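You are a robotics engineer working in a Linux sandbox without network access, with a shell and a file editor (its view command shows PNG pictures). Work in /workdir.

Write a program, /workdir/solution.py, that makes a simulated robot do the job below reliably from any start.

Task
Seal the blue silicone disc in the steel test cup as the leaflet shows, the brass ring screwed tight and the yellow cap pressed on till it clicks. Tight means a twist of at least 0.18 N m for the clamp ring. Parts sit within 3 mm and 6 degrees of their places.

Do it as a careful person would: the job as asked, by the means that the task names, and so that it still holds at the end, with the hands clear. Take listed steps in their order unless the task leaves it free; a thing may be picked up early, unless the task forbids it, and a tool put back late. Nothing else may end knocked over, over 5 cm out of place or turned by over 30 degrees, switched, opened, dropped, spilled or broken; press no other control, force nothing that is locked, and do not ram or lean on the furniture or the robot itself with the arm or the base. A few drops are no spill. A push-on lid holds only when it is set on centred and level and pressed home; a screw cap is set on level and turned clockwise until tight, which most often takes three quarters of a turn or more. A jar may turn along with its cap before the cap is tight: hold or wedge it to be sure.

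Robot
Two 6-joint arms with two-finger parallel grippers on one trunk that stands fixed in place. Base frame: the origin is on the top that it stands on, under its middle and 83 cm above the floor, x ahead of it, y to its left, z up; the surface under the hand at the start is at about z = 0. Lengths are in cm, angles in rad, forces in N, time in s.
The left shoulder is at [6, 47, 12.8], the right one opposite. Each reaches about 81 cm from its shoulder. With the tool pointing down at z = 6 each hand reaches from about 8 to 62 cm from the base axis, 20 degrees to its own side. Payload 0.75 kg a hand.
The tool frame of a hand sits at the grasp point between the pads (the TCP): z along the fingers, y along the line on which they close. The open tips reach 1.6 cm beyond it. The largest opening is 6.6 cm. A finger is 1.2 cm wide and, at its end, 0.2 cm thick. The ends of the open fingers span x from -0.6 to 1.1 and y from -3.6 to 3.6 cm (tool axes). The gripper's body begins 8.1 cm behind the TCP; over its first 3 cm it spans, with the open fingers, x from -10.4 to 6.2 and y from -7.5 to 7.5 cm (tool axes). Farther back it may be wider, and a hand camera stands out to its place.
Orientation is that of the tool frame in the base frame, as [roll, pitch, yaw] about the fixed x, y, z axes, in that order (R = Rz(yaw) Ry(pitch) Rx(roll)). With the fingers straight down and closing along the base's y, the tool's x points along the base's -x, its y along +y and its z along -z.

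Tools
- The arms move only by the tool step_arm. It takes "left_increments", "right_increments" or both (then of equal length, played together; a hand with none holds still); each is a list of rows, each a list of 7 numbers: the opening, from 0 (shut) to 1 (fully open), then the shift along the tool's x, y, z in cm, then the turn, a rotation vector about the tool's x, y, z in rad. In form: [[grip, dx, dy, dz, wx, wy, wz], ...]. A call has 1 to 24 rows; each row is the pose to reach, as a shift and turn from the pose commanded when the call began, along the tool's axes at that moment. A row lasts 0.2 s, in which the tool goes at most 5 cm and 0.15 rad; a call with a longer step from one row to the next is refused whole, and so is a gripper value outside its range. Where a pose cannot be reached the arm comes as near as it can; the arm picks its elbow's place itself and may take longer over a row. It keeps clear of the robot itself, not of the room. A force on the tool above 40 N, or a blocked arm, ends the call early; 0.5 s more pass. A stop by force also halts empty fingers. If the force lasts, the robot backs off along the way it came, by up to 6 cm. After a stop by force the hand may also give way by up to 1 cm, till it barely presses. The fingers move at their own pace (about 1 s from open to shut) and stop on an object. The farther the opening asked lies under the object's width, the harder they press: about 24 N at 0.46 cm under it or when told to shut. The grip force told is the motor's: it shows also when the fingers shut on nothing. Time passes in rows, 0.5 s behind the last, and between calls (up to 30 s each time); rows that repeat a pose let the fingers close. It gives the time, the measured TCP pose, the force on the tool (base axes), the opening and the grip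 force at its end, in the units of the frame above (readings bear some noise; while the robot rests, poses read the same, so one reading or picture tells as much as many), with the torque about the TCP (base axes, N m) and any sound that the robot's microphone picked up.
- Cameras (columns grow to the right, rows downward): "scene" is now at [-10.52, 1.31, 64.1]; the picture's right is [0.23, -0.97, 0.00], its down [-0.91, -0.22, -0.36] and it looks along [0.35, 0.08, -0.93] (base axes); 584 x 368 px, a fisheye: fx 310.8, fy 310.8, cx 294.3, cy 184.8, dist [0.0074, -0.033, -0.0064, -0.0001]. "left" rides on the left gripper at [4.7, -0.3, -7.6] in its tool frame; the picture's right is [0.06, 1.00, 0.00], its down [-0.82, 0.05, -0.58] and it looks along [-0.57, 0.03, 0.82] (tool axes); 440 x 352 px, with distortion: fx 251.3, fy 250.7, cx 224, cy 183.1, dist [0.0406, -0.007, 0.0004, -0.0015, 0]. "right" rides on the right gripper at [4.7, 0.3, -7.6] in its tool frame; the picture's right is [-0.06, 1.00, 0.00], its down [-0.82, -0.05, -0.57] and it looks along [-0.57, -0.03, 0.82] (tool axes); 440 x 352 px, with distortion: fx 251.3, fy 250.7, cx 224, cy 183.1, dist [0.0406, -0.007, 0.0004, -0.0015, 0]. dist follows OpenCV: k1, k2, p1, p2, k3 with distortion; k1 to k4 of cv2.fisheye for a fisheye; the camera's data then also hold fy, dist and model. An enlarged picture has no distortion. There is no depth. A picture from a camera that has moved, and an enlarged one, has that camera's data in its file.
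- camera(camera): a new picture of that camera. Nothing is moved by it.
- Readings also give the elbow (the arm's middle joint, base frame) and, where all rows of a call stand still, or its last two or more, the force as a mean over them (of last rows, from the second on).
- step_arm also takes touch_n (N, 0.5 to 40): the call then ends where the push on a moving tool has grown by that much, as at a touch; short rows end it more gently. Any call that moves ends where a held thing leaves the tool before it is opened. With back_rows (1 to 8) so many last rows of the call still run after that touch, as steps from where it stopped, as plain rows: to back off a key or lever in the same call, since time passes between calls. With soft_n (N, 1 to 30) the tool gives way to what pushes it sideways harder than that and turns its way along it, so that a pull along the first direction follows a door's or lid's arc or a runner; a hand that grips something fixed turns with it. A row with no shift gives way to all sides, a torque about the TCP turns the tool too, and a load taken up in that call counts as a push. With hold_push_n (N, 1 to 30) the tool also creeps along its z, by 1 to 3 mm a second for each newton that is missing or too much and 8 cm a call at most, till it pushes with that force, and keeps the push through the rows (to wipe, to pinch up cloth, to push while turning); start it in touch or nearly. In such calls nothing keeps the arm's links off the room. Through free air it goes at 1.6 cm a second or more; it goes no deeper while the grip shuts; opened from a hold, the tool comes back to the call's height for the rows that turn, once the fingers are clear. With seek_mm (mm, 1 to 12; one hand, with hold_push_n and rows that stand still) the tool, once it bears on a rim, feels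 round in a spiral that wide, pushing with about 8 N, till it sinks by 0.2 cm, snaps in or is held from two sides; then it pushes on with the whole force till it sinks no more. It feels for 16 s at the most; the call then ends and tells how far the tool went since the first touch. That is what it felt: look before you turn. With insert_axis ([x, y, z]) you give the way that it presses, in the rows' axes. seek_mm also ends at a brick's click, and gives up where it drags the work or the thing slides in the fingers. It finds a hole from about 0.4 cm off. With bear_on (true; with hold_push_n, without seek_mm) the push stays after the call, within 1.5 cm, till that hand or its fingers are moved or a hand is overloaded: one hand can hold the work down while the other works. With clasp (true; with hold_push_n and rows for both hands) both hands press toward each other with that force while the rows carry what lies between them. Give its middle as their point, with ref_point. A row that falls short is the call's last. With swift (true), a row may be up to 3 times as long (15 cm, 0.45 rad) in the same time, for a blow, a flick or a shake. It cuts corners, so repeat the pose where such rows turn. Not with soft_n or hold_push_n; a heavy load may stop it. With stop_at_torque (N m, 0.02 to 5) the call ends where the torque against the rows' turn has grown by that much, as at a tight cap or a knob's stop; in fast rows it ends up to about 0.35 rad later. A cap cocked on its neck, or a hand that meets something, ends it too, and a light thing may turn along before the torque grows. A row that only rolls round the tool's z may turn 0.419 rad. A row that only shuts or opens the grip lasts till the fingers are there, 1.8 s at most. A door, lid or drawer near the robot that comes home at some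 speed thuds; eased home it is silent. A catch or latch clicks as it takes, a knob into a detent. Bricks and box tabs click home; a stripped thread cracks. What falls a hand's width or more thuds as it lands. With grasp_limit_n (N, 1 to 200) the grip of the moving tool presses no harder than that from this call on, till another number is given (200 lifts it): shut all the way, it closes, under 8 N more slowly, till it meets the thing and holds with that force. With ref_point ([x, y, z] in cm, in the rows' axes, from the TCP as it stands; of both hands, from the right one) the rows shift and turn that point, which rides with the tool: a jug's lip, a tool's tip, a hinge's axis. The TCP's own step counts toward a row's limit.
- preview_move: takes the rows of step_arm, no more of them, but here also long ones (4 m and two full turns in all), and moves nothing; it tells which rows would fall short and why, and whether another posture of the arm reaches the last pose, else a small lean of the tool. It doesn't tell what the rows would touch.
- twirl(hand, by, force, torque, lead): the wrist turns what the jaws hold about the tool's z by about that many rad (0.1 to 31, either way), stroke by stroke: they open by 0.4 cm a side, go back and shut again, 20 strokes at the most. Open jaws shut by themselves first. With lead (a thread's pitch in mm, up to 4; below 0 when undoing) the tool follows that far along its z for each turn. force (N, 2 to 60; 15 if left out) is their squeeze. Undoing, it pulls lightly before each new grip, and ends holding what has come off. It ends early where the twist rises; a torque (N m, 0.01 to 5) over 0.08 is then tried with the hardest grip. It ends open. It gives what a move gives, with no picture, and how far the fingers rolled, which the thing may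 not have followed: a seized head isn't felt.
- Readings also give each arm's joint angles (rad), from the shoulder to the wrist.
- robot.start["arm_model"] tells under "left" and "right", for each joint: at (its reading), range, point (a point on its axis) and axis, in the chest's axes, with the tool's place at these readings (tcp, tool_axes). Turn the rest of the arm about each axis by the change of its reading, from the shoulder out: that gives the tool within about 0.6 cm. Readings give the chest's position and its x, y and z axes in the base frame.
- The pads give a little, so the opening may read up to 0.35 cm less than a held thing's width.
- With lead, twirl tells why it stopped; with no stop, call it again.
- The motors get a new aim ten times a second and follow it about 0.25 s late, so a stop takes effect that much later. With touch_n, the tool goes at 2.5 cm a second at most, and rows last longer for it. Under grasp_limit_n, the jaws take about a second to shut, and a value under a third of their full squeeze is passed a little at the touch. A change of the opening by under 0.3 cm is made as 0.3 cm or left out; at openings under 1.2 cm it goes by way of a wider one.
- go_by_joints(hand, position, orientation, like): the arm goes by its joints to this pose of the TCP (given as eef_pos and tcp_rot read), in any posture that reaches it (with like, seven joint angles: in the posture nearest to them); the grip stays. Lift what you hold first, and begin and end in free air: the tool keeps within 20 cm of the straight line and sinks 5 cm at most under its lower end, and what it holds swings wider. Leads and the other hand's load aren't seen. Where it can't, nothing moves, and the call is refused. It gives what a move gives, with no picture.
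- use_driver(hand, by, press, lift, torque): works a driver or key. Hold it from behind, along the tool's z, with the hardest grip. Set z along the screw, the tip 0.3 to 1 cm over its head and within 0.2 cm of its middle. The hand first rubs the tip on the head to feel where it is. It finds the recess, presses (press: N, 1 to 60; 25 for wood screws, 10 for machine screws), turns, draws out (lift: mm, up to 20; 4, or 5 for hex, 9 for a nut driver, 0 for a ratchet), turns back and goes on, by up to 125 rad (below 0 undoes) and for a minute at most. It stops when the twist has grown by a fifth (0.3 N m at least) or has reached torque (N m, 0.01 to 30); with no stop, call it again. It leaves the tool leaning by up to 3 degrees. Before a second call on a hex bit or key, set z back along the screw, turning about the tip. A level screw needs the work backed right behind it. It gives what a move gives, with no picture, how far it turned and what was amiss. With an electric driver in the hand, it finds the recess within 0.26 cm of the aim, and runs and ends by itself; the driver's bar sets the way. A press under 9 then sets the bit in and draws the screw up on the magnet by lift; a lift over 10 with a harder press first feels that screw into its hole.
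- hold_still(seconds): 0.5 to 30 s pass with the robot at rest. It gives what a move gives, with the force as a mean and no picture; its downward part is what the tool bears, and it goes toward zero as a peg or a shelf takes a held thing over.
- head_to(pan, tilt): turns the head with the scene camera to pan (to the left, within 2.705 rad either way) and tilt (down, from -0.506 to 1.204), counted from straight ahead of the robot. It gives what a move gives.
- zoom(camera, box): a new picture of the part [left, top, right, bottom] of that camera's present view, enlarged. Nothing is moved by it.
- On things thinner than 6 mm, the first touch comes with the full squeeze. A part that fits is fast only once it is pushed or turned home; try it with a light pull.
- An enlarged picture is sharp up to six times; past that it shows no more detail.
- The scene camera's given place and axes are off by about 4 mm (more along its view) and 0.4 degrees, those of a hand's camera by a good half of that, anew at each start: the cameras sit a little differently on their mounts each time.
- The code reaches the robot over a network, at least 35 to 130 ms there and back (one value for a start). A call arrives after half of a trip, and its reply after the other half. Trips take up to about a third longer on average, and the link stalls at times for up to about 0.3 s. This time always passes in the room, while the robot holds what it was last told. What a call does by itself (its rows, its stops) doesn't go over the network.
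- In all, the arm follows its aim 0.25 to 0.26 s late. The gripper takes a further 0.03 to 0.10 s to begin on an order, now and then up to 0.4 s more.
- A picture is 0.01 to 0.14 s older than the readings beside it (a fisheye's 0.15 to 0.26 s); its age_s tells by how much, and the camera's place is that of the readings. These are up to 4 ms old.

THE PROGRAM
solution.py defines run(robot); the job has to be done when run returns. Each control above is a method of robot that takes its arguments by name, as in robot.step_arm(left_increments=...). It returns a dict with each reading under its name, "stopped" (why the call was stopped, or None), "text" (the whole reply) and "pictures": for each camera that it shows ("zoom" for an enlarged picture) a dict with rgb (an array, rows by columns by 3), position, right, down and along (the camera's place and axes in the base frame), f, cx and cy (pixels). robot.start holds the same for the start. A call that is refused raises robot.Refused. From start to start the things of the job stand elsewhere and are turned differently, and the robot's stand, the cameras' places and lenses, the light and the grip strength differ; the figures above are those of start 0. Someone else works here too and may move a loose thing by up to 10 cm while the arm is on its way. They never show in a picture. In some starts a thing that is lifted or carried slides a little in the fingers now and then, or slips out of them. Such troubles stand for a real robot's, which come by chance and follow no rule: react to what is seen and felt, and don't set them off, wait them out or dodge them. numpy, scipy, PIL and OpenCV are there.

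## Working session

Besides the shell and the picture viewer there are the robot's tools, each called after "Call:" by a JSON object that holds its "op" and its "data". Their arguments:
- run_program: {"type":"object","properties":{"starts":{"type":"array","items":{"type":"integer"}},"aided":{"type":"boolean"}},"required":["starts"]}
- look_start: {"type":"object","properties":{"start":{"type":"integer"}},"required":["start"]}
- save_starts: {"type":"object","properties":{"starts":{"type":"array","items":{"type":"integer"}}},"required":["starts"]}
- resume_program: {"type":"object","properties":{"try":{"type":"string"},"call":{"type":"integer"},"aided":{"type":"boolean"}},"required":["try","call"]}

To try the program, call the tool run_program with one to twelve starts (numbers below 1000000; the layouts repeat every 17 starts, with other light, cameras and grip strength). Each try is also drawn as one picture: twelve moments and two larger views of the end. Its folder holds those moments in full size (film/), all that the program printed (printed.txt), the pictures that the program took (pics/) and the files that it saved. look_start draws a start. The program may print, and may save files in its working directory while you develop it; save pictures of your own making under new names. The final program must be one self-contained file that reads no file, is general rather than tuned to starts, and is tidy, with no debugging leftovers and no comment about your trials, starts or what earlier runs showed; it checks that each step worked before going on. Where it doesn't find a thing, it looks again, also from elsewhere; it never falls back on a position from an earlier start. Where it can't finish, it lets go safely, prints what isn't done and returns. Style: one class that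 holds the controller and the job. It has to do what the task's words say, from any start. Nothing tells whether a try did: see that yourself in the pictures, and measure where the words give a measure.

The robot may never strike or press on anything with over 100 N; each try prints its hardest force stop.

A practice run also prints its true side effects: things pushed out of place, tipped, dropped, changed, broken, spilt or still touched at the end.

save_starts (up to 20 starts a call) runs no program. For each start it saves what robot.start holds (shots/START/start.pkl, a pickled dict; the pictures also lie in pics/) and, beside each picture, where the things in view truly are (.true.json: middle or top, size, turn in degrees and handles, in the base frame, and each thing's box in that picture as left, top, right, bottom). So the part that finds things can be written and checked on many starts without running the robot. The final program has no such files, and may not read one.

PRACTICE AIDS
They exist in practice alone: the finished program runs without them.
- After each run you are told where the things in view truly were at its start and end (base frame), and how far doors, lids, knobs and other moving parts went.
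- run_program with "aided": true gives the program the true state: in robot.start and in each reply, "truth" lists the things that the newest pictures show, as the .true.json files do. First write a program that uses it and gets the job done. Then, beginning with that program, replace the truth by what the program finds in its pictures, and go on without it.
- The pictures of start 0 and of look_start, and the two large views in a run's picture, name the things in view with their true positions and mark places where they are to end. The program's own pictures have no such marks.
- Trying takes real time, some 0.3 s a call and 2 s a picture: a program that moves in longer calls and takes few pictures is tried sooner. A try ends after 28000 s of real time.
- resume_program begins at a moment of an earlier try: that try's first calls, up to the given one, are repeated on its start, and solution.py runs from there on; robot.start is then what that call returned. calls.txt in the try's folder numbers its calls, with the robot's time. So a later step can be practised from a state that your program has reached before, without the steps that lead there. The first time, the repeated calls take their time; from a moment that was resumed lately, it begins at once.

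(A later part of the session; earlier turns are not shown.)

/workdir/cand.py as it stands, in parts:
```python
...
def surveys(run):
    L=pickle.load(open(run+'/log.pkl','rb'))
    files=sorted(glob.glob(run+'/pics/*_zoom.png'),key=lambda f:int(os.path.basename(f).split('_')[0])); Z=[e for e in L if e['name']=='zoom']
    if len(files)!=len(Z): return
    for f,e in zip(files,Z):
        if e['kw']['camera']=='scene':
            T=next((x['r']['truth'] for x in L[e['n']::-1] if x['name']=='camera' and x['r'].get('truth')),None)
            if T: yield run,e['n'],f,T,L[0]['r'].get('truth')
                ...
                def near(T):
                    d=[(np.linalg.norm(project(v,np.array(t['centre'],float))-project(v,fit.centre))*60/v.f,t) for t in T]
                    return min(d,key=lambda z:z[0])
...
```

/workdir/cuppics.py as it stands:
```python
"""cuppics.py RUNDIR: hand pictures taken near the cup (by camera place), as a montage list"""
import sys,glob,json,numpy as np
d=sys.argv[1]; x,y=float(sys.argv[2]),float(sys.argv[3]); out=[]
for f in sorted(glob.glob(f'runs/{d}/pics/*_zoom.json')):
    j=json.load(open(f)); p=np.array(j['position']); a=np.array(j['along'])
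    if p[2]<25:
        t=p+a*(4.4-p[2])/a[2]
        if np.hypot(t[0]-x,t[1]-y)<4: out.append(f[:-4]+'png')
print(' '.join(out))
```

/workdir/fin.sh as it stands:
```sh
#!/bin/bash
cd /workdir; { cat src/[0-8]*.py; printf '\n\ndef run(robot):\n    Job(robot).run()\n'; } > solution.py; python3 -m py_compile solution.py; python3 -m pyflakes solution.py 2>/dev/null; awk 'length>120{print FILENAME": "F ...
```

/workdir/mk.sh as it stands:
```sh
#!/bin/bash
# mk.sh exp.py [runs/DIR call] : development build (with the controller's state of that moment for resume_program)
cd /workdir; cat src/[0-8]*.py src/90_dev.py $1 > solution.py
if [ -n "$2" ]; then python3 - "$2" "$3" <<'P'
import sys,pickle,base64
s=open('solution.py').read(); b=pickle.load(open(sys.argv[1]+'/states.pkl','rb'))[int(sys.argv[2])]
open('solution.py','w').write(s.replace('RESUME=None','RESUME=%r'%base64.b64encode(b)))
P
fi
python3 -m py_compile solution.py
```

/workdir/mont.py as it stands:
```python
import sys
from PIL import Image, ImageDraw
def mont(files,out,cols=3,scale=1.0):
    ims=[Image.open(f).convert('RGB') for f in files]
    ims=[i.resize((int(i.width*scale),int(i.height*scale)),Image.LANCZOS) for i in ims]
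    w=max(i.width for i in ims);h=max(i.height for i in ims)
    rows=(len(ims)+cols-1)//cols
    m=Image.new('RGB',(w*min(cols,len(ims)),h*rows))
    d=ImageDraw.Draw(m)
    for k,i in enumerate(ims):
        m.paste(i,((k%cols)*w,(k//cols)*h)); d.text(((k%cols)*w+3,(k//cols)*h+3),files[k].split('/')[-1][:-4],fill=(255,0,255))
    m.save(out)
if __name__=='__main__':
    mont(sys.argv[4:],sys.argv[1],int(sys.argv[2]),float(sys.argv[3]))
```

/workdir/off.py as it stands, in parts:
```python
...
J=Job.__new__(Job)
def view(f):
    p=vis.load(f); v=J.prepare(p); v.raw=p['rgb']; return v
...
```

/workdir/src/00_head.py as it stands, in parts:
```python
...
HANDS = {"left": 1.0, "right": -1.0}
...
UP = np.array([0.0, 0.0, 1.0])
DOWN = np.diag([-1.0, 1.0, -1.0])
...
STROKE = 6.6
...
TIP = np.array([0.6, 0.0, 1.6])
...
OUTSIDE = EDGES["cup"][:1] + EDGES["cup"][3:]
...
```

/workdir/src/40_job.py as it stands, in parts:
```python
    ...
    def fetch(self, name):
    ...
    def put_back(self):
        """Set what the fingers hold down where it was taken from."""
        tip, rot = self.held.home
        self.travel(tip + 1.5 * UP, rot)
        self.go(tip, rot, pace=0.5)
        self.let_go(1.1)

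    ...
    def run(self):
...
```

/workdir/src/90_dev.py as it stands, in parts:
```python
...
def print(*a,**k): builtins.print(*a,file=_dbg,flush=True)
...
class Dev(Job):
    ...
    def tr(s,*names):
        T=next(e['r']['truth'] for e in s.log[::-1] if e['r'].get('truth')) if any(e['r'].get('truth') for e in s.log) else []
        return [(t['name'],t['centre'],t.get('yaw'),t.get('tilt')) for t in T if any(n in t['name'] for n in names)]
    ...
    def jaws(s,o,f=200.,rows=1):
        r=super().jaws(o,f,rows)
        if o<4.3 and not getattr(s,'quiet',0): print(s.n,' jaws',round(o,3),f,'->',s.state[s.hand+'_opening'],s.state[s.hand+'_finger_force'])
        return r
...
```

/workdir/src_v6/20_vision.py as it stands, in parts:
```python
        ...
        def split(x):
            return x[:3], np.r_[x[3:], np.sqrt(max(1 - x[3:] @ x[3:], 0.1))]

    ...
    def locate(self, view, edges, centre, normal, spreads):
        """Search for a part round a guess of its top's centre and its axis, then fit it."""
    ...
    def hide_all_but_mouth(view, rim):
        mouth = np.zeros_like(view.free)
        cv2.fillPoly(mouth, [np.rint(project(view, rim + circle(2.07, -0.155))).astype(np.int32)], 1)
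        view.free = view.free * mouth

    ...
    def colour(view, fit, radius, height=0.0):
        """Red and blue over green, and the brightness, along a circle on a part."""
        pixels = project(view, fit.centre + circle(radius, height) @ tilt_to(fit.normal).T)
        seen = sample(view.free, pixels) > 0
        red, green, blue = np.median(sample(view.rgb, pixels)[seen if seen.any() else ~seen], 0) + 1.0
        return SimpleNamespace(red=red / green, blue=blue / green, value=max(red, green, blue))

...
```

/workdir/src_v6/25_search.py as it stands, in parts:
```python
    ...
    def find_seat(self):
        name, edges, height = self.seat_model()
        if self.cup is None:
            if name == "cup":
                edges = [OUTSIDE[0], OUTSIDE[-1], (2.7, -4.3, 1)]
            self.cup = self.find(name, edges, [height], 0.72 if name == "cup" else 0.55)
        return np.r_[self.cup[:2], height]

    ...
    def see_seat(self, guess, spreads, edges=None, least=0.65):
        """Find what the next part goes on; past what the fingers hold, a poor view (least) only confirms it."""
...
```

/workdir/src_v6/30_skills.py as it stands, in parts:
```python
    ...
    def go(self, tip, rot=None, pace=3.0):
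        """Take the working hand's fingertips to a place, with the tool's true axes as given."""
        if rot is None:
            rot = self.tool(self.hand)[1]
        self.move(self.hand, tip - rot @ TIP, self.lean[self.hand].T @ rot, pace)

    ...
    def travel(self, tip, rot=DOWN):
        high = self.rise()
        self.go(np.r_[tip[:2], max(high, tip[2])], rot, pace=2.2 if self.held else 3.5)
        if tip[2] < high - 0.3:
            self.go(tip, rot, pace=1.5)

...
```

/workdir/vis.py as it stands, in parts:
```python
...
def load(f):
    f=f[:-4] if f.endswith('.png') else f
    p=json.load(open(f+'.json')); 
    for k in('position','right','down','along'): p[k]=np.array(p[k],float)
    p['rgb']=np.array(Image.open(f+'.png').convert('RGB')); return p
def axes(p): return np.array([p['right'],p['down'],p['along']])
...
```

Call:
{"op": "run_program", "data": {"starts": [130,132,81,85], "aided": true}}

```text
start 130: the program ran to its end; ended at 1347 s after 705 calls; force stops 0; side effects: none; picture: runs/081_start130/film.png
truly, at the start (base frame, cm): test cup middle [9.7, 1.7, 2.2], turned 92.0 degrees; desiccant capsule middle [30.8, 11.6, 1.8], turned -109.0 degrees; flat gasket middle [23.7, 14.0, 1.7], turned -109.0 degrees; silicone disc middle [21.1, 6.5, 1.7], turned -109.0 degrees; flat gasket middle [28.2, 4.0, 1.7], turned -109.0 degrees; slip ring middle [21.9, -15.9, 2.0], turned -81.0 degrees; clamp ring middle [36.4, -24.4, 1.6], turned -46.0 degrees; dust cap middle [24.8, -27.2, 1.4], turned -176.0 degrees; parts board middle [25.2, 9.3, 0.9], turned -109.0 degrees; parts board middle [25.4, -19.4, 0.9], turned -81.0 degrees; table sign middle [54.0, 28.0, 5.5], turned -174.0 degrees; sealed pad case middle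 [32.2, -42.5, 1.6], turned -86.0 degrees; sealed button tin middle [23.5, -42.5, 1.7], turned -97.0 degrees; parts board middle [27.0, -42.5, 0.4], turned -90.0 degrees; leaflet middle [69.3, -10.8, 13.3], turned -107.0 degrees
truly, at the end (base frame, cm): test cup middle [18.5, -3.9, 2.2], turned 104.0 degrees; desiccant capsule middle [18.5, -3.9, 2.0], turned -105.0 degrees; flat gasket middle [18.4, -5.4, 4.5], turned -133.0 degrees; silicone disc middle [18.4, -3.8, 3.6], turned -108.0 degrees; flat gasket middle [18.4, -3.8, 3.4], turned -109.0 degrees; slip ring middle [21.9, -15.9, 2.0], turned -81.0 degrees; clamp ring middle [36.4, -24.4, 1.6], turned -46.0 degrees; dust cap middle [24.8, -27.2, 1.4], turned -176.0 degrees; parts board middle [25.2, 9.3, 0.9], turned -109.0 degrees; parts board middle [25.4, -19.4, 0.9], turned -81.0 degrees; sealed button tin middle [23.5, -42.5, 1.7], turned -97.0 degrees; parts board middle [27.0, -42.5, 0.4], turned -90.0 degrees; sealed pad case middle [32.2, -42.5, 1.6], turned -86.0 degrees; sixth island drawer middle [8.2, -16.0, -17.1], slid to 0.0 (shut 0.0, open 36.0)
truly, parts that move: sixth island drawer slides from 0 (shut) to 360 (open) mm: 0 at the start, 0 to 0 on the way, 0 at the end
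cycles 90 valid 48 lodged 19

start 132: the program ran to its end; ended at 1098 s after 594 calls; force stops 1, the hardest at 40 N; side effects: none; picture: runs/081_start132/film.png
truly, at the start (base frame, cm): test cup middle [20.8, 0.0, 2.2], turned 59.0 degrees; desiccant capsule middle [31.0, 20.4, 1.8], turned -94.0 degrees; flat gasket middle [23.5, 21.0, 1.7], turned -94.0 degrees; silicone disc middle [23.0, 13.0, 1.7], turned -94.0 degrees; flat gasket middle [30.4, 12.4, 1.7], turned -94.0 degrees; slip ring middle [23.5, -14.0, 2.0], turned -95.0 degrees; clamp ring middle [28.9, -32.0, 1.2], turned -61.0 degrees; dust cap middle [9.1, -29.7, 0.6], turned -138.0 degrees; parts board middle [26.1, -18.3, 0.9], turned -95.0 degrees; parts board middle [26.2, 16.7, 0.9], turned -94.0 degrees; table sign middle [54.0, 28.0, 5.5], turned -174.0 degrees; sealed pad case middle [32.2, -42.5, 1.6], turned -86.0 degrees; sealed button tin middle [23.5, -42.5, 1.7], turned -97.0 degrees; parts board middle [27.0, -42.5, 0.4], turned -90.0 degrees; leaflet middle [70.4, -8.0, 13.3], turned -103.0 degrees; wiring chart middle [65.0, 42.7, 17.6], turned 180.0 degrees
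truly, at the end (base frame, cm): test cup middle [22.4, -4.3, 2.2], turned 24.0 degrees; desiccant capsule middle [22.5, -4.3, 2.0], turned -134.0 degrees; flat gasket middle [22.4, -4.3, 3.8], turned -138.0 degrees; silicone disc middle [22.4, -4.3, 3.6], turned -129.0 degrees; flat gasket middle [22.4, -4.3, 3.4], turned -134.0 degrees; slip ring middle [23.5, -14.0, 2.0], turned -95.0 degrees; clamp ring middle [28.9, -32.0, 1.2], turned -61.0 degrees; dust cap middle [9.1, -29.7, 0.6], turned -138.0 degrees; parts board middle [26.1, -18.3, 0.9], turned -95.0 degrees; parts board middle [26.2, 16.7, 0.9], turned -94.0 degrees; sealed button tin middle [23.5, -42.5, 1.7], turned -97.0 degrees; parts board middle [27.0, -42.5, 0.4], turned -90.0 degrees; sealed pad case middle [32.2, -42.5, 1.6], turned -86.0 degrees; sixth island drawer middle [8.2, -16.0, -17.1], slid to 0.0 (shut 0.0, open 36.0)
truly, parts that move: sixth island drawer slides from 0 (shut) to 360 (open) mm: 0 at the start, 0 to 0 on the way, 0 at the end
cycles 90 valid 50 lodged 16

start 81: the program ran to its end; ended at 770 s after 552 calls; force stops 0; side effects: none; picture: runs/081_start81/film.png
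truly, at the start (base frame, cm): test cup middle [20.8, 0.0, 2.2], turned 59.0 degrees; desiccant capsule middle [31.0, 20.4, 1.8], turned -94.0 degrees; flat gasket middle [23.5, 21.0, 1.7], turned -94.0 degrees; silicone disc middle [23.0, 13.0, 1.7], turned -94.0 degrees; flat gasket middle [30.4, 12.4, 1.7], turned -94.0 degrees; slip ring middle [23.5, -14.0, 2.0], turned -95.0 degrees; clamp ring middle [28.9, -32.0, 1.2], turned -61.0 degrees; dust cap middle [9.1, -29.7, 0.6], turned -138.0 degrees; parts board middle [26.1, -18.3, 0.9], turned -95.0 degrees; parts board middle [26.2, 16.7, 0.9], turned -94.0 degrees; table sign middle [54.0, 28.0, 5.5], turned -174.0 degrees; sealed pad case middle [32.2, -42.5, 1.6], turned -86.0 degrees; parts board middle [27.0, -42.5, 0.4], turned -90.0 degrees; sealed button tin middle [23.5, -42.5, 1.7], turned -97.0 degrees; leaflet middle [70.4, -8.0, 13.3], turned -103.0 degrees; wiring chart middle [65.0, 42.7, 17.6], turned 180.0 degrees
truly, at the end (base frame, cm): test cup middle [31.3, -1.4, 2.2], turned 60.0 degrees; desiccant capsule middle [31.4, -1.5, 2.0], turned -98.0 degrees; flat gasket middle [31.2, -2.6, 4.5], turned -108.0 degrees; silicone disc middle [31.3, -1.5, 3.6], turned -89.0 degrees; flat gasket middle [31.2, -1.5, 3.4], turned -89.0 degrees; slip ring middle [23.5, -14.0, 2.0], turned -95.0 degrees; clamp ring middle [28.9, -32.0, 1.2], turned -61.0 degrees; dust cap middle [9.1, -29.7, 0.6], turned -138.0 degrees; parts board middle [26.1, -18.3, 0.9], turned -95.0 degrees; parts board middle [26.2, 16.8, 0.9], turned -94.0 degrees; sealed button tin middle [23.5, -42.5, 1.7], turned -97.0 degrees; parts board middle [27.0, -42.5, 0.4], turned -90.0 degrees; sealed pad case middle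 [32.2, -42.5, 1.6], turned -86.0 degrees; sixth island drawer middle [8.2, -16.0, -17.1], slid to 0.0 (shut 0.0, open 36.0); table sign middle [54.0, 28.0, 5.5], turned -174.0 degrees; leaflet middle [70.4, -8.0, 13.3], turned -103.0 degrees
truly, parts that move: sixth island drawer slides from 0 (shut) to 360 (open) mm: 0 at the start, 0 to 0 on the way, 0 at the end
cycles 90 valid 1 lodged 2

start 85: the program ran to its end; ended at 1056 s after 628 calls; force stops 0; side effects: none; picture: runs/081_start85/film.png
truly, at the start (base frame, cm): test cup middle [2.5, -23.5, 2.2], turned -140.0 degrees; desiccant capsule middle [29.5, 14.4, 1.8], turned -78.0 degrees; flat gasket middle [22.2, 12.9, 1.7], turned -78.0 degrees; silicone disc middle [23.8, 5.1, 1.7], turned -78.0 degrees; flat gasket middle [31.1, 6.6, 1.7], turned -78.0 degrees; slip ring middle [21.6, -14.4, 2.0], turned -89.0 degrees; clamp ring middle [38.6, -27.2, 1.2], turned -127.0 degrees; dust cap middle [11.1, 6.5, 0.6], turned -108.0 degrees; sealed pad case middle [32.2, -42.5, 1.6], turned -86.0 degrees; rubber strip middle [35.0, 60.0, 1.9], turned 180.0 degrees; sealed button tin middle [23.5, -42.5, 1.7], turned -97.0 degrees; parts board middle [27.0, -42.5, 0.4], turned -90.0 degrees; wiring chart middle [65.0, 42.7, 17.6], turned 180.0 degrees; parts board middle [35.0, 60.5, 0.8], turned 180.0 degrees; strip fixture middle [54.0, 58.8, 3.7], turned 180.0 degrees; table sign middle [54.0, 28.0, 5.5], turned -174.0 degrees
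truly, at the end (base frame, cm): test cup middle [19.1, -11.4, 2.2], turned -145.0 degrees; flat gasket middle [19.1, -11.4, 3.8], turned -79.0 degrees; silicone disc middle [19.1, -11.4, 3.6], turned -83.0 degrees; flat gasket middle [19.1, -11.4, 3.4], turned -82.0 degrees; slip ring middle [22.2, -18.0, 2.0], turned -80.0 degrees; clamp ring middle [38.6, -27.3, 1.2], turned -126.0 degrees; dust cap middle [11.1, 6.5, 0.6], turned -108.0 degrees; parts board middle [25.9, -21.5, 0.9], turned -79.0 degrees; parts board middle [25.9, 9.6, 0.9], turned -78.0 degrees; sealed button tin middle [23.5, -42.5, 1.7], turned -97.0 degrees; parts board middle [27.0, -42.5, 0.4], turned -90.0 degrees; sixth island drawer middle [8.2, -16.0, -17.1], slid to 0.0 (shut 0.0, open 36.0); sealed pad case middle [32.2, -42.5, 1.6], turned -86.0 degrees
truly, parts that move: sixth island drawer slides from 0 (shut) to 360 (open) mm: 0 at the start, 0 to 0 on the way, 0 at the end
END the left hand can't reach [ 19. -12.   5.]
```

```bash
cd /workdir; cat runs/081_*/dbg.txt | grep "^DROP" | awk '$2==1{b=($3<0.8)?"<0.8":($3<1.7)?"0.8-1.7":">1.7"; n[b]++; e[b]+=($6==0||$8==1); l[b]+=($7==0)} $2==0&&$3>0.3{t++; te+=($6==0||$8==1)} END{for(b in n) print b,n[b],"events",e[b],"lodged",l[b]; print "tilted",t,te}'
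```

```text
>1.7 31 events 0 lodged 9
0.8-1.7 53 events 0 lodged 16
<0.8 57 events 0 lodged 15
tilted 12 0
```

```bash
cd /workdir; cat > rel.py <<'P'
import pickle,glob,sys,numpy as np,collections
out=collections.defaultdict(list)
for d in sorted(glob.glob('runs/0[4-8]*')):
    try: L=pickle.load(open(d+'/log.pkl','rb'))
    except: continue
    for a,b in zip(L,L[1:]):
        A,B=a['r'].get('truth'),b['r'].get('truth')
        if not A or not B or b['name']!='step_arm' or a['name']!='zoom': continue
        rows=[v for k,v in b['kw'].items() if 'incr' in k][0]
        if len(rows)!=3 or abs(rows[0][0]*6.6-4.9)>.02: continue
        cup=[t for t in A if 'cup' in t['name']]
        if not cup: continue
        c=np.array(cup[0]['centre']); near=lambda t,r=.5:np.hypot(*(np.array(t['centre'])-c)[:2])<r
        held=[(i,t) for i,t in enumerate(A) if near(t) and t['centre'][2]>4.45 and any(k in t['name'] for k in('gasket','disc','slip'))]
        if not held or len(A)!=len(B): continue
        i,t=held[0]; u=B[i]; name=t['name'].split()[-1]
        if name=='gasket': name+='2' if any('disc' in v['name'] and near(v) for v in A) else '1'
        dy=abs((u['yaw']-t['yaw']+180)%360-180)
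        others=max([abs((y['yaw']-x['yaw']+180)%360-180) for k,(x,y) in enumerate(zip(A,B)) if k!=i and near(x) and 'cup' not in x['name']],default=0)
        out[name].append((dy,u['tilt'],others,d[5:],b['n'],t['centre'][2],u['centre'][2]))
for k,v in out.items():
    y=np.array([x[0] for x in v]); print(k,len(v),'yaw pct50/75/90',np.percentile(y,[50,75,90]))
    for x in v:
        if x[0]>12 or x[1]>25 or x[2]>4: print('    ',x)
P
python3 rel.py
```

```text
gasket1 85 yaw pct50/75/90 [0. 0. 1.]
disc 102 yaw pct50/75/90 [1. 1. 1.]
     (146.0, 140, 23.0, '059_start85', 156, 4.9, 4.5)
gasket2 63 yaw pct50/75/90 [0. 0. 0.]
     (5.0, 12, 5.0, '058_start81', 151, 5.0, 4.0)
     (0.0, 180, 0.0, '069_start98', 257, 4.9, 3.8)
ring 84 yaw pct50/75/90 [0. 0. 1.]
     (0.0, 180, 0.0, '074_start127', 388, 4.7, 4.2)
```

```bash
cd /workdir && cat > x9.py <<'P'
def main(j):
    j.find_seat(); j.quiet=1
    def T():
        A=[t for t in j.state.get('truth') or [] if 'disc' in t['name']]
        return np.r_[A[0]['centre'],A[0]['tilt'],A[0]['yaw']] if A else None
    for rnd in range(4):
        try: j.fetch('disc')
        except RuntimeError as e: builtins.print(e); j.tiles=[]; j.held=None; continue
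        builtins.print('held',j.held.centre-TIP,T())
        for k in range(8):
            a=T(); o=j.jaws(0.0,200.,rows=2); f=j.state[j.hand+'_finger_force']; b=T()
            if k<2 or o<3: builtins.print('  squeeze',k,o,f,a,b)
            if o<3: j.held=None; j.jaws(STROKE); break
            j.jaws(0.0,3.,rows=3)
        if j.held: j.put_back()
        j.tiles=[]
P
./mk.sh x9.py
```

```text
(no output)
```

Call:
{"op": "run_program", "data": {"starts": [132,138], "aided": true}}

```text
start 132: the program ran to its end; ended at 241 s after 176 calls; force stops 0; side effects: none; picture: runs/082_start132/film.png
truly, at the start (base frame, cm): test cup middle [20.8, 0.0, 2.2], turned 59.0 degrees; desiccant capsule middle [31.0, 20.4, 1.8], turned -94.0 degrees; flat gasket middle [23.5, 21.0, 1.7], turned -94.0 degrees; silicone disc middle [23.0, 13.0, 1.7], turned -94.0 degrees; flat gasket middle [30.4, 12.4, 1.7], turned -94.0 degrees; slip ring middle [23.5, -14.0, 2.0], turned -95.0 degrees; clamp ring middle [28.9, -32.0, 1.2], turned -61.0 degrees; dust cap middle [9.1, -29.7, 0.6], turned -138.0 degrees; parts board middle [26.1, -18.3, 0.9], turned -95.0 degrees; parts board middle [26.2, 16.7, 0.9], turned -94.0 degrees; table sign middle [54.0, 28.0, 5.5], turned -174.0 degrees; sealed pad case middle [32.2, -42.5, 1.6], turned -86.0 degrees; sealed button tin middle [23.5, -42.5, 1.7], turned -97.0 degrees; parts board middle [27.0, -42.5, 0.4], turned -90.0 degrees; leaflet middle [70.4, -8.0, 13.3], turned -103.0 degrees; wiring chart middle [65.0, 42.7, 17.6], turned 180.0 degrees
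truly, at the end (base frame, cm): test cup middle [20.8, 0.0, 2.2], turned 59.0 degrees; desiccant capsule middle [31.0, 20.4, 1.8], turned -94.0 degrees; flat gasket middle [23.5, 20.9, 1.7], turned -94.0 degrees; silicone disc middle [22.8, 13.1, 1.7], turned -95.0 degrees; flat gasket middle [30.4, 12.4, 1.7], turned -94.0 degrees; slip ring middle [23.5, -14.0, 2.0], turned -95.0 degrees; clamp ring middle [28.9, -32.0, 1.2], turned -61.0 degrees; dust cap middle [9.1, -29.7, 0.6], turned -138.0 degrees; parts board middle [26.2, 16.7, 0.9], turned -94.0 degrees; sealed button tin middle [23.5, -42.5, 1.7], turned -97.0 degrees; parts board middle [27.0, -42.5, 0.4], turned -90.0 degrees; sealed pad case middle [32.2, -42.5, 1.6], turned -86.0 degrees; parts board middle [26.1, -18.3, 0.9], turned -95.0 degrees; table sign middle [54.0, 28.0, 5.5], turned -174.0 degrees; sixth island drawer middle [8.2, -16.0, -17.1], slid to 0.0 (shut 0.0, open 36.0)
truly, parts that move: sixth island drawer slides from 0 (shut) to 360 (open) mm: 0 at the start, 0 to 0 on the way, 0 at the end
held [ 0.09  0.01 -0.22] [ 23.1  12.9   2.3   0.  -94. ]
  squeeze 0 4.05 29.7 [ 23.1  12.9   2.3   0.  -94. ] [ 23.   12.9   2.3   0.  -94. ]
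  squeeze 1 4.05 29.9 [ 23.   12.9   2.3   0.  -94. ] [ 23.   12.9   2.3   0.  -94. ]
held [-0.02  0.01 -0.21] [ 22.9  13.2   2.1   0.  -94. ]
  squeeze 0 4.05 30.2 [ 22.9  13.2   2.1   0.  -94. ] [ 22.8  13.3   2.1   0.  -94. ]
  squeeze 1 4.05 29.7 [ 22.9  13.3   2.1   0.  -94. ] [ 23.   13.2   2.1   0.  -94. ]
held [ 0.04  0.01 -0.22] [ 22.8  13.1   2.    0.  -94. ]
  squeeze 0 4.05 31.0 [ 22.8  13.1   2.    0.  -94. ] [ 23.   13.1   2.    0.  -95. ]
  squeeze 1 4.05 30.2 [ 22.9  13.1   2.    0.  -94. ] [ 23.  13.   2.   0. -95.]
held [ 0.05  0.01 -0.16] [ 23.   13.    2.2   0.  -95. ]
  squeeze 0 4.05 32.0 [ 23.   13.    2.2   0.  -95. ] [ 23.   12.9   2.2   0.  -95. ]
  squeeze 1 4.05 30.0 [ 22.9  12.9   2.2   1.  -95. ] [ 23.   13.    2.2   0.  -95. ]

start 138: the program ran to its end; ended at 233 s after 176 calls; force stops 0; side effects: none; picture: runs/082_start138/film.png
truly, at the start (base frame, cm): test cup middle [22.3, -0.8, 2.2], turned -104.0 degrees; desiccant capsule middle [31.2, 24.9, 1.8], turned -103.0 degrees; flat gasket middle [23.9, 26.6, 1.7], turned -103.0 degrees; silicone disc middle [22.1, 18.8, 1.7], turned -103.0 degrees; flat gasket middle [29.4, 17.1, 1.7], turned -103.0 degrees; slip ring middle [20.5, -16.6, 2.0], turned -98.0 degrees; clamp ring middle [27.7, -30.7, 1.8], turned 91.0 degrees; dust cap middle [8.0, -9.7, 0.6], turned -115.0 degrees; parts board middle [25.9, 22.0, 0.9], turned -103.0 degrees; parts board middle [22.9, -21.0, 0.9], turned -98.0 degrees; table sign middle [54.0, 28.0, 5.5], turned -174.0 degrees; sealed pad case middle [32.2, -42.5, 1.6], turned -86.0 degrees; sealed button tin middle [23.5, -42.5, 1.7], turned -97.0 degrees; parts board middle [27.0, -42.5, 0.4], turned -90.0 degrees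; wiring chart middle [65.0, 42.7, 17.6], turned 180.0 degrees
truly, at the end (base frame, cm): test cup middle [22.3, -0.8, 2.2], turned -104.0 degrees; desiccant capsule middle [31.2, 24.9, 1.8], turned -103.0 degrees; flat gasket middle [23.9, 26.6, 1.7], turned -103.0 degrees; silicone disc middle [22.5, 18.4, 1.7], turned -103.0 degrees; flat gasket middle [29.4, 17.1, 1.7], turned -103.0 degrees; slip ring middle [20.5, -16.6, 2.0], turned -98.0 degrees; clamp ring middle [27.7, -30.7, 1.8], turned 91.0 degrees; dust cap middle [8.0, -9.7, 0.6], turned -115.0 degrees; parts board middle [25.9, 22.0, 0.9], turned -103.0 degrees; sealed button tin middle [23.5, -42.5, 1.7], turned -97.0 degrees; parts board middle [27.0, -42.5, 0.4], turned -90.0 degrees; sealed pad case middle [32.2, -42.5, 1.6], turned -86.0 degrees; parts board middle [22.9, -21.0, 0.9], turned -98.0 degrees; table sign middle [54.0, 28.0, 5.5], turned -174.0 degrees; sixth island drawer middle [8.2, -16.0, -17.1], slid to 0.0 (shut 0.0, open 36.0); rubber strip middle [35.0, 60.0, 1.9], turned 180.0 degrees
truly, parts that move: sixth island drawer slides from 0 (shut) to 360 (open) mm: 0 at the start, 0 to 0 on the way, 0 at the end
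held [ 0.01  0.02 -0.25] [  22.1   18.7    2.1    0.  -103. ]
  squeeze 0 4.01 26.1 [  22.1   18.7    2.1    0.  -103. ] [  22.2   18.7    2.1    0.  -103. ]
  squeeze 1 4.01 26.0 [  22.1   18.8    2.1    1.  -103. ] [  22.1   18.6    2.1    0.  -103. ]
held [ 0.02  0.01 -0.19] [  22.2   18.6    2.2    0.  -103. ]
  squeeze 0 4.01 25.2 [  22.2   18.6    2.2    0.  -103. ] [  22.2   18.6    2.2    0.  -103. ]
  squeeze 1 4.01 25.8 [  22.2   18.7    2.2    0.  -103. ] [  22.2   18.5    2.2    0.  -103. ]
held [ 0.05  0.01 -0.22] [  22.3   18.5    2.4    1.  -103. ]
  squeeze 0 4.01 25.9 [  22.3   18.5    2.4    1.  -103. ] [  22.3   18.5    2.4    1.  -103. ]
  squeeze 1 4.01 26.0 [  22.3   18.5    2.4    1.  -103. ] [  22.3   18.5    2.4    1.  -103. ]
held [-0.01  0.02 -0.18] [  22.3   18.6    2.1    0.  -103. ]
  squeeze 0 4.01 25.3 [  22.3   18.6    2.1    0.  -103. ] [  22.3   18.5    2.1    0.  -103. ]
  squeeze 1 4.01 26.4 [  22.3   18.6    2.1    0.  -103. ] [  22.4   18.6    2.1    0.  -103. ]
```

```bash
cd /workdir; cat runs/08[01]_*/dbg.txt | grep "^DROP" | awk '$3>0.1{k=$5" "($4<0.05?"centred":"off"); n[k]++} END{for(k in n) print k,n[k]}' | sort -n | head -12; ls x*.py; sed -n '/^def main/,$p' runs/068_*/solution.py | tail -32; cat runs/068_*/printed.txt | cut -c1-200 | head -40
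```

```text
0.0 centred 58
0.0 off 72
1.0 centred 14
1.0 off 39
2.0 centred 2
2.0 off 2
3.0 off 1
4.0 centred 2
4.0 off 1
5.0 centred 1
5.0 off 3
6.0 off 1
x.py
x1.py
x2.py
x3.py
x4.py
x5.py
x6.py
x7.py
x8.py
x9.py
        try: j.fetch('gasket'); break
        except RuntimeError: j.tiles=[]; j.held=None; j.jaws(STROKE)
    g=np.r_[spot[:2],0.25]+j.offset[j.hand]
    j.travel(g+0.3*UP,j.upright()); j.let_go()
    j.fetch('disc')
    def T(n,near=None):
        A=[t for t in j.state['truth'] if n in t['name']]
        if not A: return None
        t=min(A,key=lambda t:np.hypot(*(np.array(t['centre'])[:2]-spot[:2]))); return np.r_[t['centre'],t['tilt']]
    j.travel(g+1.0*UP,j.upright()); j.call('camera',camera=j.hand)
    j.go(j.tip()+np.r_[(T('gasket')-T('disc'))[:2],-0.3]); j.let_go()
    PARTS['disc'].depth=0.14
    fit,rot=j.approach('disc',j.tip()-0.4*UP,2.5); j.straddle('disc',fit,rot)
    grip=j.tip(); off=grip[:2]-T('disc')[:2]; out=[]; j.quiet=1
    for k in range(N):
        j.jaws(0.0,5.0,rows=3)
        h=rng.choice([0.8,1.25,2.5,4.0]); tilt=rng.choice([0,0,0.07]); a=rng.uniform(0,6.3)
        try: j.go(j.tip()+np.r_[(T('gasket')-T('disc'))[:2],h],turn(tilt*np.array([np.cos(a),np.sin(a),0]))@rot,pace=1.5)
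        except RuntimeError: pass
        d,g0=T('disc'),T('gasket')
        j.jaws(5.2,rows=1); d1,g1=T('disc'),T('gasket')
        ok=d1 is not None and g1 is not None and abs(d1[2]-0.3)<.11 and abs(g1[2]-.1)<.05 and np.hypot(*(g1-g0)[:2])<.6 and np.hypot(*(d1-g0)[:2])<.9
        print('DROP',round(d[2]-.3,1),d[3],round(g0[2],1),np.hypot(*(d-g0)[:2]).round(1),ok,d1,g1)
        out.append(d[2]>.7 and g0[2]<.2)
        if not ok:
            builtins.print('EVENT',k,d,g0,d1,g1)
            if d1 is None or g1 is None or abs(d1[2]-.3)>.11 or np.hypot(*(d1-g1)[:2])>1.2: break
        if d[2]<.7: grip[2]-=.03
        if g0[2]>.2: grip[2]+=.04
        goal=np.r_[d1[:2]+off,grip[2]]
        j.go(goal+.1*UP,rot,pace=1.5); j.settle(goal,0.15,0.04,tries=4)
    builtins.print('drops',len(out),'valid',sum(out))
EVENT 10 [21.8 -4.6  0.3  0. ] [21.9 -4.3  0.1  0. ] [21.6 -2.6  0.3  0. ] [21.6 -2.3  0.1  0. ]
EVENT 14 [21.8 -2.8  2.7  0. ] [21.8 -2.7  0.1  0. ] [17.8 -3.2  0.5 10. ] [20.8 -2.8  0.1  0. ]
drops 15 valid 10
EVENT 1 [ 28.   -1.4   1.6 138. ] [28.4 -1.   0.1  0. ] None None
drops 2 valid 2
EVENT 12 [42.2 -4.9  0.1  0. ] [31.6 -3.3  0.1  0. ] [42.2 -4.9  0.1  0. ] [31.6 -3.3  0.1  0. ]
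drops 13 valid 9
EVENT 5 [ 28.9   0.    4.2 177. ] [28.9  0.1  0.1  0. ] None None
drops 6 valid 5
```

```bash
cd /workdir; cat off.py; ./fin.sh; cat > lay.py <<'P'
from off import *
import subprocess,json
for d,x,y in [('075_start130',None,None),('075_start132',20.8,0.0)]:
    if x is None: x,y=18.5,-2.0
    fs=subprocess.run(['python3','cuppics.py',d,str(x),str(y)],capture_output=True,text=True).stdout.split()
    print(d,len(fs))
    for f in fs:
        v=view(f); t=v.place+v.axes[2]*(4.3-v.place[2])/v.axes[2][2]
        fit=J.locate(v,OUTSIDE,t,UP,(.5,.4,.05))
        if fit.quality<.7: continue
        cup=SimpleNamespace(centre=fit.centre,normal=fit.normal); dark=.55*J.colour(v,cup,2.31).value
        J.hide_all_but_mouth(v,fit.centre)
        r=J.colour(v,cup,.7,-.7).red; b=J.colour(v,cup,1.85,-.8).value/dark
        print('  ',f[-12:-9],'q%.2f red %.2f band %.2f'%(fit.quality,r,b),'layers',1+2*int(r<.87)+int(b<1))
P
python3 lay.py | head -70
```

```text
import sys,glob,json,pickle,numpy as np,cv2
from PIL import Image
import vis
src=''.join(open(f).read() for f in sorted(glob.glob('/workdir/src/[0-8]*.py')))
exec(compile(src,'src','exec'))
J=Job.__new__(Job)
def view(f):
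    p=vis.load(f); v=J.prepare(p); v.raw=p['rgb']; return v
def draw(v,edges,c,n,S=2,col=(255,0,0),im=None):
    if im is None: im=cv2.resize(v.raw,None,fx=S,fy=S,interpolation=cv2.INTER_CUBIC)
    P,_=J.rims(edges,v,c,n)
    for u,w in project(v,c+P@tilt_to(n).T): cv2.circle(im,(int((u+.5)*S),int((w+.5)*S)),1,col,-1)
    return im
def sheet(ims,out='pics/a.png',cols=4):
    h=max(i.shape[0] for i in ims);w=max(i.shape[1] for i in ims); m=np.zeros((h*((len(ims)+cols-1)//cols),w*min(cols,len(ims)),3),np.uint8)
    for k,i in enumerate(ims): m[k//cols*h:k//cols*h+i.shape[0],k%cols*w:k%cols*w+i.shape[1]]=i
    Image.fromarray(m).save(out)
np.set_printoptions(suppress=True,precision=3,linewidth=200)
1235 solution.py
075_start130 21
075_start132 34
```

```bash
cd /workdir && sed -i 's/t=v.place+v.axes\[2\]\*(4.3-v.place\[2\])\/v.axes\[2\]\[2\]/t=np.array([x,y,4.3])/; s/(.5,.4,.05))/(1.1,.5,.05))/' lay.py && python3 mont.py /tmp/a.png 7 0.35 $(python3 cuppics.py 075_start130 18.5 -2.0) && python3 lay.py | head -70
```

```text
075_start130 21
   193 q0.70 red 1.04 band 1.75 layers 1
   322 q0.95 red 0.97 band 0.42 layers 2
   342 q0.73 red 0.98 band 0.54 layers 2
   357 q0.97 red 0.98 band 2.43 layers 1
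075_start132 34
   012 q0.94 red 1.04 band 1.24 layers 1
   033 q0.78 red 1.83 band 1.57 layers 1
   040 q0.81 red 1.07 band 1.36 layers 1
   049 q0.94 red 1.05 band 1.41 layers 1
   090 q0.82 red 1.06 band 1.18 layers 1
   105 q0.74 red 1.05 band 0.43 layers 2
   149 q0.78 red 1.05 band 1.38 layers 1
   153 q0.93 red 1.05 band 1.32 layers 1
   203 q0.86 red 0.68 band 2.01 layers 3
   207 q0.94 red 0.69 band 1.43 layers 3
   240 q0.84 red 0.69 band 1.31 layers 3
   248 q0.78 red 0.68 band 0.54 layers 4
   254 q0.96 red 0.68 band 0.51 layers 4
   278 q0.77 red 0.69 band 0.53 layers 4
   285 q0.74 red 0.68 band 0.52 layers 4
   301 q0.97 red 0.69 band 2.27 layers 3
```

```bash
cd /workdir && ls runs/075_start130/pics/*_zoom.png | sed 's/.*\///; s/_zoom.png//' | awk '$1>=185 && $1<=325' | tr '\n' ' '; python3 mont.py /tmp/a.png 6 0.4 $(ls runs/075_start130/pics/*_zoom.png | awk -F/ '{n=substr($NF,1,3)+0} n>=190&&n<=325' | tail -18)
```

```text
188 193 196 198 208 212 220 231 236 239 241 244 269 276 279 281 285 294 303 313 317 320 322 
```

View /tmp/a.png

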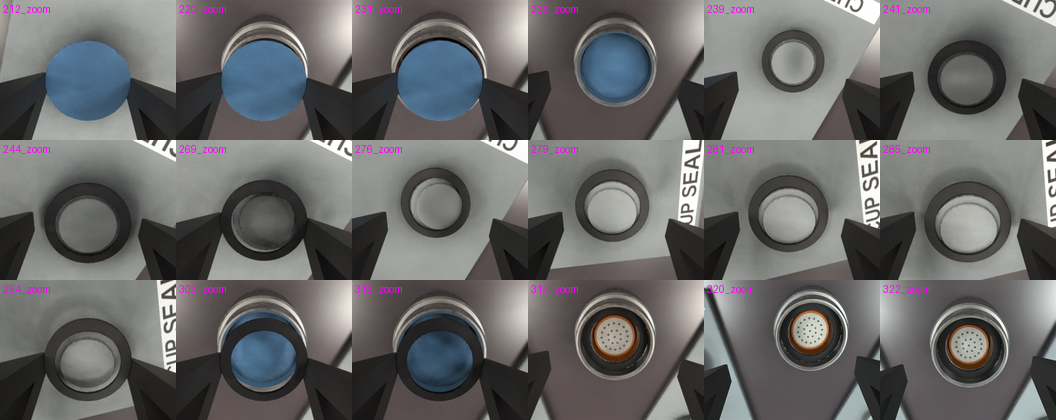

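```bash
cd /workdir && cat > knock.py <<'P'
_drop_in=Dev.drop_in
def drop_in(s,name):
    if name=='disc' and s.held and not getattr(s,'done',0):
        s.done=1; rng=np.random.default_rng(); s.put_back(); s.travel(s.seat+2.2*UP); s.see_seat(s.seat,(.3,.1,.01),OUTSIDE)
        s.jaws(2.0,rows=2); s.go(s.seat+.2*UP,DOWN,pace=1); s.go(s.seat-1.25*UP,DOWN,pace=.5); s.jaws(3.0,200,rows=4)
        s.go(s.seat+1.5*UP,DOWN,pace=.8); a=rng.uniform(-1.5,1.5)
        s.go(s.seat+np.r_[9*np.cos(a),9*np.sin(a)+2*HANDS[s.hand],1.5],DOWN,pace=1.5); s.jaws(2.0,rows=2); s.jaws(STROKE)
        print('DROP knocked',s.tr('gasket'))
    _drop_in(s,name)
Dev.drop_in=drop_in
P
./mk.sh knock.py
```

```text
(no output)
```

Call:
{"op": "run_program", "data": {"starts": [132,136,138,139], "aided": true}}

```text
start 132: the program ran to its end; ended at 718 s after 474 calls; force stops 0; side effects: none; picture: runs/083_start132/film.png
truly, at the start (base frame, cm): test cup middle [20.8, 0.0, 2.2], turned 59.0 degrees; desiccant capsule middle [31.0, 20.4, 1.8], turned -94.0 degrees; flat gasket middle [23.5, 21.0, 1.7], turned -94.0 degrees; silicone disc middle [23.0, 13.0, 1.7], turned -94.0 degrees; flat gasket middle [30.4, 12.4, 1.7], turned -94.0 degrees; slip ring middle [23.5, -14.0, 2.0], turned -95.0 degrees; clamp ring middle [28.9, -32.0, 1.2], turned -61.0 degrees; dust cap middle [9.1, -29.7, 0.6], turned -138.0 degrees; parts board middle [26.1, -18.3, 0.9], turned -95.0 degrees; parts board middle [26.2, 16.7, 0.9], turned -94.0 degrees; table sign middle [54.0, 28.0, 5.5], turned -174.0 degrees; sealed pad case middle [32.2, -42.5, 1.6], turned -86.0 degrees; sealed button tin middle [23.5, -42.5, 1.7], turned -97.0 degrees; parts board middle [27.0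, -42.5, 0.4], turned -90.0 degrees; leaflet middle [70.4, -8.0, 13.3], turned -103.0 degrees; wiring chart middle [65.0, 42.7, 17.6], turned 180.0 degrees
truly, at the end (base frame, cm): test cup middle [20.0, 0.2, 2.2], turned -27.0 degrees; desiccant capsule middle [19.8, 0.2, 2.0], turned 173.0 degrees; flat gasket middle [19.9, 0.2, 3.8], turned -180.0 degrees; clamp ring middle [20.0, 0.2, 4.6], turned -150.0 degrees; dust cap middle [20.0, 0.2, 5.6], turned -169.0 degrees; sealed button tin middle [23.5, -42.5, 1.7], turned -97.0 degrees; parts board middle [27.0, -42.5, 0.4], turned -90.0 degrees; sealed pad case middle [32.2, -42.5, 1.6], turned -86.0 degrees; parts board middle [26.1, -18.3, 0.9], turned -95.0 degrees; parts board middle [26.2, 17.3, 0.9], turned -93.0 degrees; rubber strip middle [35.0, 60.0, 1.9], turned 180.0 degrees; parts board middle [35.0, 60.5, 0.8], turned 180.0 degrees; table sign middle [54.0, 28.0, 5.5], turned -174.0 degrees
truly, parts that move: sixth island drawer slides from 0 (shut) to 360 (open) mm: 0 at the start, 0 to 0 on the way, 0 at the end; seventh island drawer slides from 0 (shut) to 360 (open) mm: 0 at the start, 0 to 0 on the way, 0 at the end

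start 136: the program ran to its end; ended at 880 s after 545 calls; force stops 0; side effects: none; picture: runs/083_start136/film.png
truly, at the start (base frame, cm): test cup middle [2.5, -23.5, 2.2], turned -140.0 degrees; desiccant capsule middle [29.5, 14.4, 1.8], turned -78.0 degrees; flat gasket middle [22.2, 12.9, 1.7], turned -78.0 degrees; silicone disc middle [23.8, 5.1, 1.7], turned -78.0 degrees; flat gasket middle [31.1, 6.6, 1.7], turned -78.0 degrees; slip ring middle [21.6, -14.4, 2.0], turned -89.0 degrees; clamp ring middle [38.6, -27.2, 1.2], turned -127.0 degrees; dust cap middle [11.1, 6.5, 0.6], turned -108.0 degrees; rubber strip middle [35.0, 60.0, 1.9], turned 180.0 degrees; parts board middle [35.0, 60.5, 0.8], turned 180.0 degrees; strip fixture middle [54.0, 58.8, 3.7], turned 180.0 degrees; wiring chart middle [65.0, 42.7, 17.6], turned 180.0 degrees; table sign middle [54.0, 28.0, 5.5], turned -174.0 degrees; sealed button tin middle [23.5, -42.5, 1.7], turned -97.0 degrees; sealed pad case middle [32.2, -42.5, 1.6], turned -86.0 degrees; parts board middle [27.0, -42.5, 0.4], turned -90.0 degrees
truly, at the end (base frame, cm): test cup middle [16.4, -5.3, 2.2], turned 140.0 degrees; clamp ring middle [16.4, -5.3, 4.6], turned 156.0 degrees; dust cap middle [16.4, -5.3, 5.6], turned -111.0 degrees; sealed button tin middle [23.5, -42.5, 1.7], turned -97.0 degrees; parts board middle [27.0, -42.5, 0.4], turned -90.0 degrees; sealed pad case middle [32.2, -42.5, 1.6], turned -86.0 degrees; parts board middle [24.6, -18.3, 0.9], turned -89.0 degrees; parts board middle [25.9, 9.6, 0.9], turned -79.0 degrees; rubber strip middle [35.0, 60.0, 1.9], turned 180.0 degrees; parts board middle [35.0, 60.5, 0.8], turned 180.0 degrees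; table sign middle [54.0, 28.0, 5.5], turned -174.0 degrees

start 138: the program ran to its end; ended at 734 s after 501 calls; force stops 0; side effects: none; picture: runs/083_start138/film.png
truly, at the start (base frame, cm): test cup middle [22.3, -0.8, 2.2], turned -104.0 degrees; desiccant capsule middle [31.2, 24.9, 1.8], turned -103.0 degrees; flat gasket middle [23.9, 26.6, 1.7], turned -103.0 degrees; silicone disc middle [22.1, 18.8, 1.7], turned -103.0 degrees; flat gasket middle [29.4, 17.1, 1.7], turned -103.0 degrees; slip ring middle [20.5, -16.6, 2.0], turned -98.0 degrees; clamp ring middle [27.7, -30.7, 1.8], turned 91.0 degrees; dust cap middle [8.0, -9.7, 0.6], turned -115.0 degrees; parts board middle [25.9, 22.0, 0.9], turned -103.0 degrees; parts board middle [22.9, -21.0, 0.9], turned -98.0 degrees; table sign middle [54.0, 28.0, 5.5], turned -174.0 degrees; sealed pad case middle [32.2, -42.5, 1.6], turned -86.0 degrees; sealed button tin middle [23.5, -42.5, 1.7], turned -97.0 degrees; parts board middle [27.0, -42.5, 0.4], turned -90.0 degrees; wiring chart middle [65.0, 42.7, 17.6], turned 180.0 degrees
truly, at the end (base frame, cm): test cup middle [17.8, -0.2, 2.2], turned -137.0 degrees; desiccant capsule middle [17.7, -0.1, 2.0], turned -148.0 degrees; flat gasket middle [17.8, -0.1, 3.4], turned -137.0 degrees; flat gasket middle [17.8, -0.2, 3.8], turned -135.0 degrees; clamp ring middle [17.8, -0.2, 4.6], turned 142.0 degrees; dust cap middle [17.8, -0.2, 5.6], turned -113.0 degrees; sealed button tin middle [23.5, -42.5, 1.7], turned -97.0 degrees; parts board middle [27.0, -42.5, 0.4], turned -90.0 degrees; sealed pad case middle [32.2, -42.5, 1.6], turned -86.0 degrees; parts board middle [25.9, 22.1, 0.9], turned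 -103.0 degrees; parts board middle [22.9, -21.0, 0.9], turned -98.0 degrees; rubber strip middle [35.0, 60.0, 1.9], turned 180.0 degrees; parts board middle [35.0, 60.5, 0.8], turned 180.0 degrees; table sign middle [54.0, 28.0, 5.5], turned -174.0 degrees
truly, parts that move: sixth island drawer slides from 0 (shut) to 360 (open) mm: 0 at the start, 0 to 0 on the way, 0 at the end

start 139: the program ran to its end; ended at 737 s after 504 calls; force stops 0; side effects: none; picture: runs/083_start139/film.png
truly, at the start (base frame, cm): test cup middle [11.7, 12.3, 2.2], turned -98.0 degrees; desiccant capsule middle [30.0, 17.7, 1.8], turned -88.0 degrees; flat gasket middle [22.5, 17.5, 1.7], turned -88.0 degrees; silicone disc middle [22.7, 9.5, 1.7], turned -88.0 degrees; flat gasket middle [30.2, 9.7, 1.7], turned -88.0 degrees; slip ring middle [18.0, -15.9, 2.0], turned -100.0 degrees; clamp ring middle [29.6, -29.9, 1.6], turned 29.0 degrees; dust cap middle [10.3, 2.2, 0.6], turned -56.0 degrees; parts board middle [20.2, -20.4, 0.9], turned -100.0 degrees; parts board middle [25.6, 13.6, 0.9], turned -88.0 degrees; table sign middle [54.0, 28.0, 5.5], turned -174.0 degrees; sealed pad case middle [32.2, -42.5, 1.6], turned -86.0 degrees; parts board middle [27.0, -42.5, 0.4], turned -90.0 degrees; sealed button tin middle [23.5, -42.5, 1.7], turned -97.0 degrees; wiring chart middle [65.0, 42.7, 17.6], turned 180.0 degrees; leaflet middle [71.8, -11.6, 13.3], turned -104.0 degrees
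truly, at the end (base frame, cm): test cup middle [17.9, -3.4, 2.2], turned 51.0 degrees; desiccant capsule middle [18.0, -3.5, 2.0], turned 46.0 degrees; flat gasket middle [17.9, -3.4, 3.4], turned 63.0 degrees; clamp ring middle [17.9, -3.4, 4.6], turned 179.0 degrees; dust cap middle [17.9, -3.4, 5.6], turned -26.0 degrees; sealed button tin middle [23.5, -42.5, 1.7], turned -97.0 degrees; parts board middle [27.0, -42.5, 0.4], turned -90.0 degrees; sealed pad case middle [32.2, -42.5, 1.6], turned -86.0 degrees; parts board middle [20.3, -20.1, 0.9], turned -100.0 degrees; parts board middle [25.6, 13.6, 0.9], turned -88.0 degrees; rubber strip middle [35.0, 60.0, 1.9], turned 180.0 degrees; parts board middle [35.0, 60.5, 0.8], turned 180.0 degrees; table sign middle [54.0, 28.0, 5.5], turned -174.0 degrees
truly, parts that move: sixth island drawer slides from 0 (shut) to 360 (open) mm: 0 at the start, 0 to 0 on the way, 0 at the end
```

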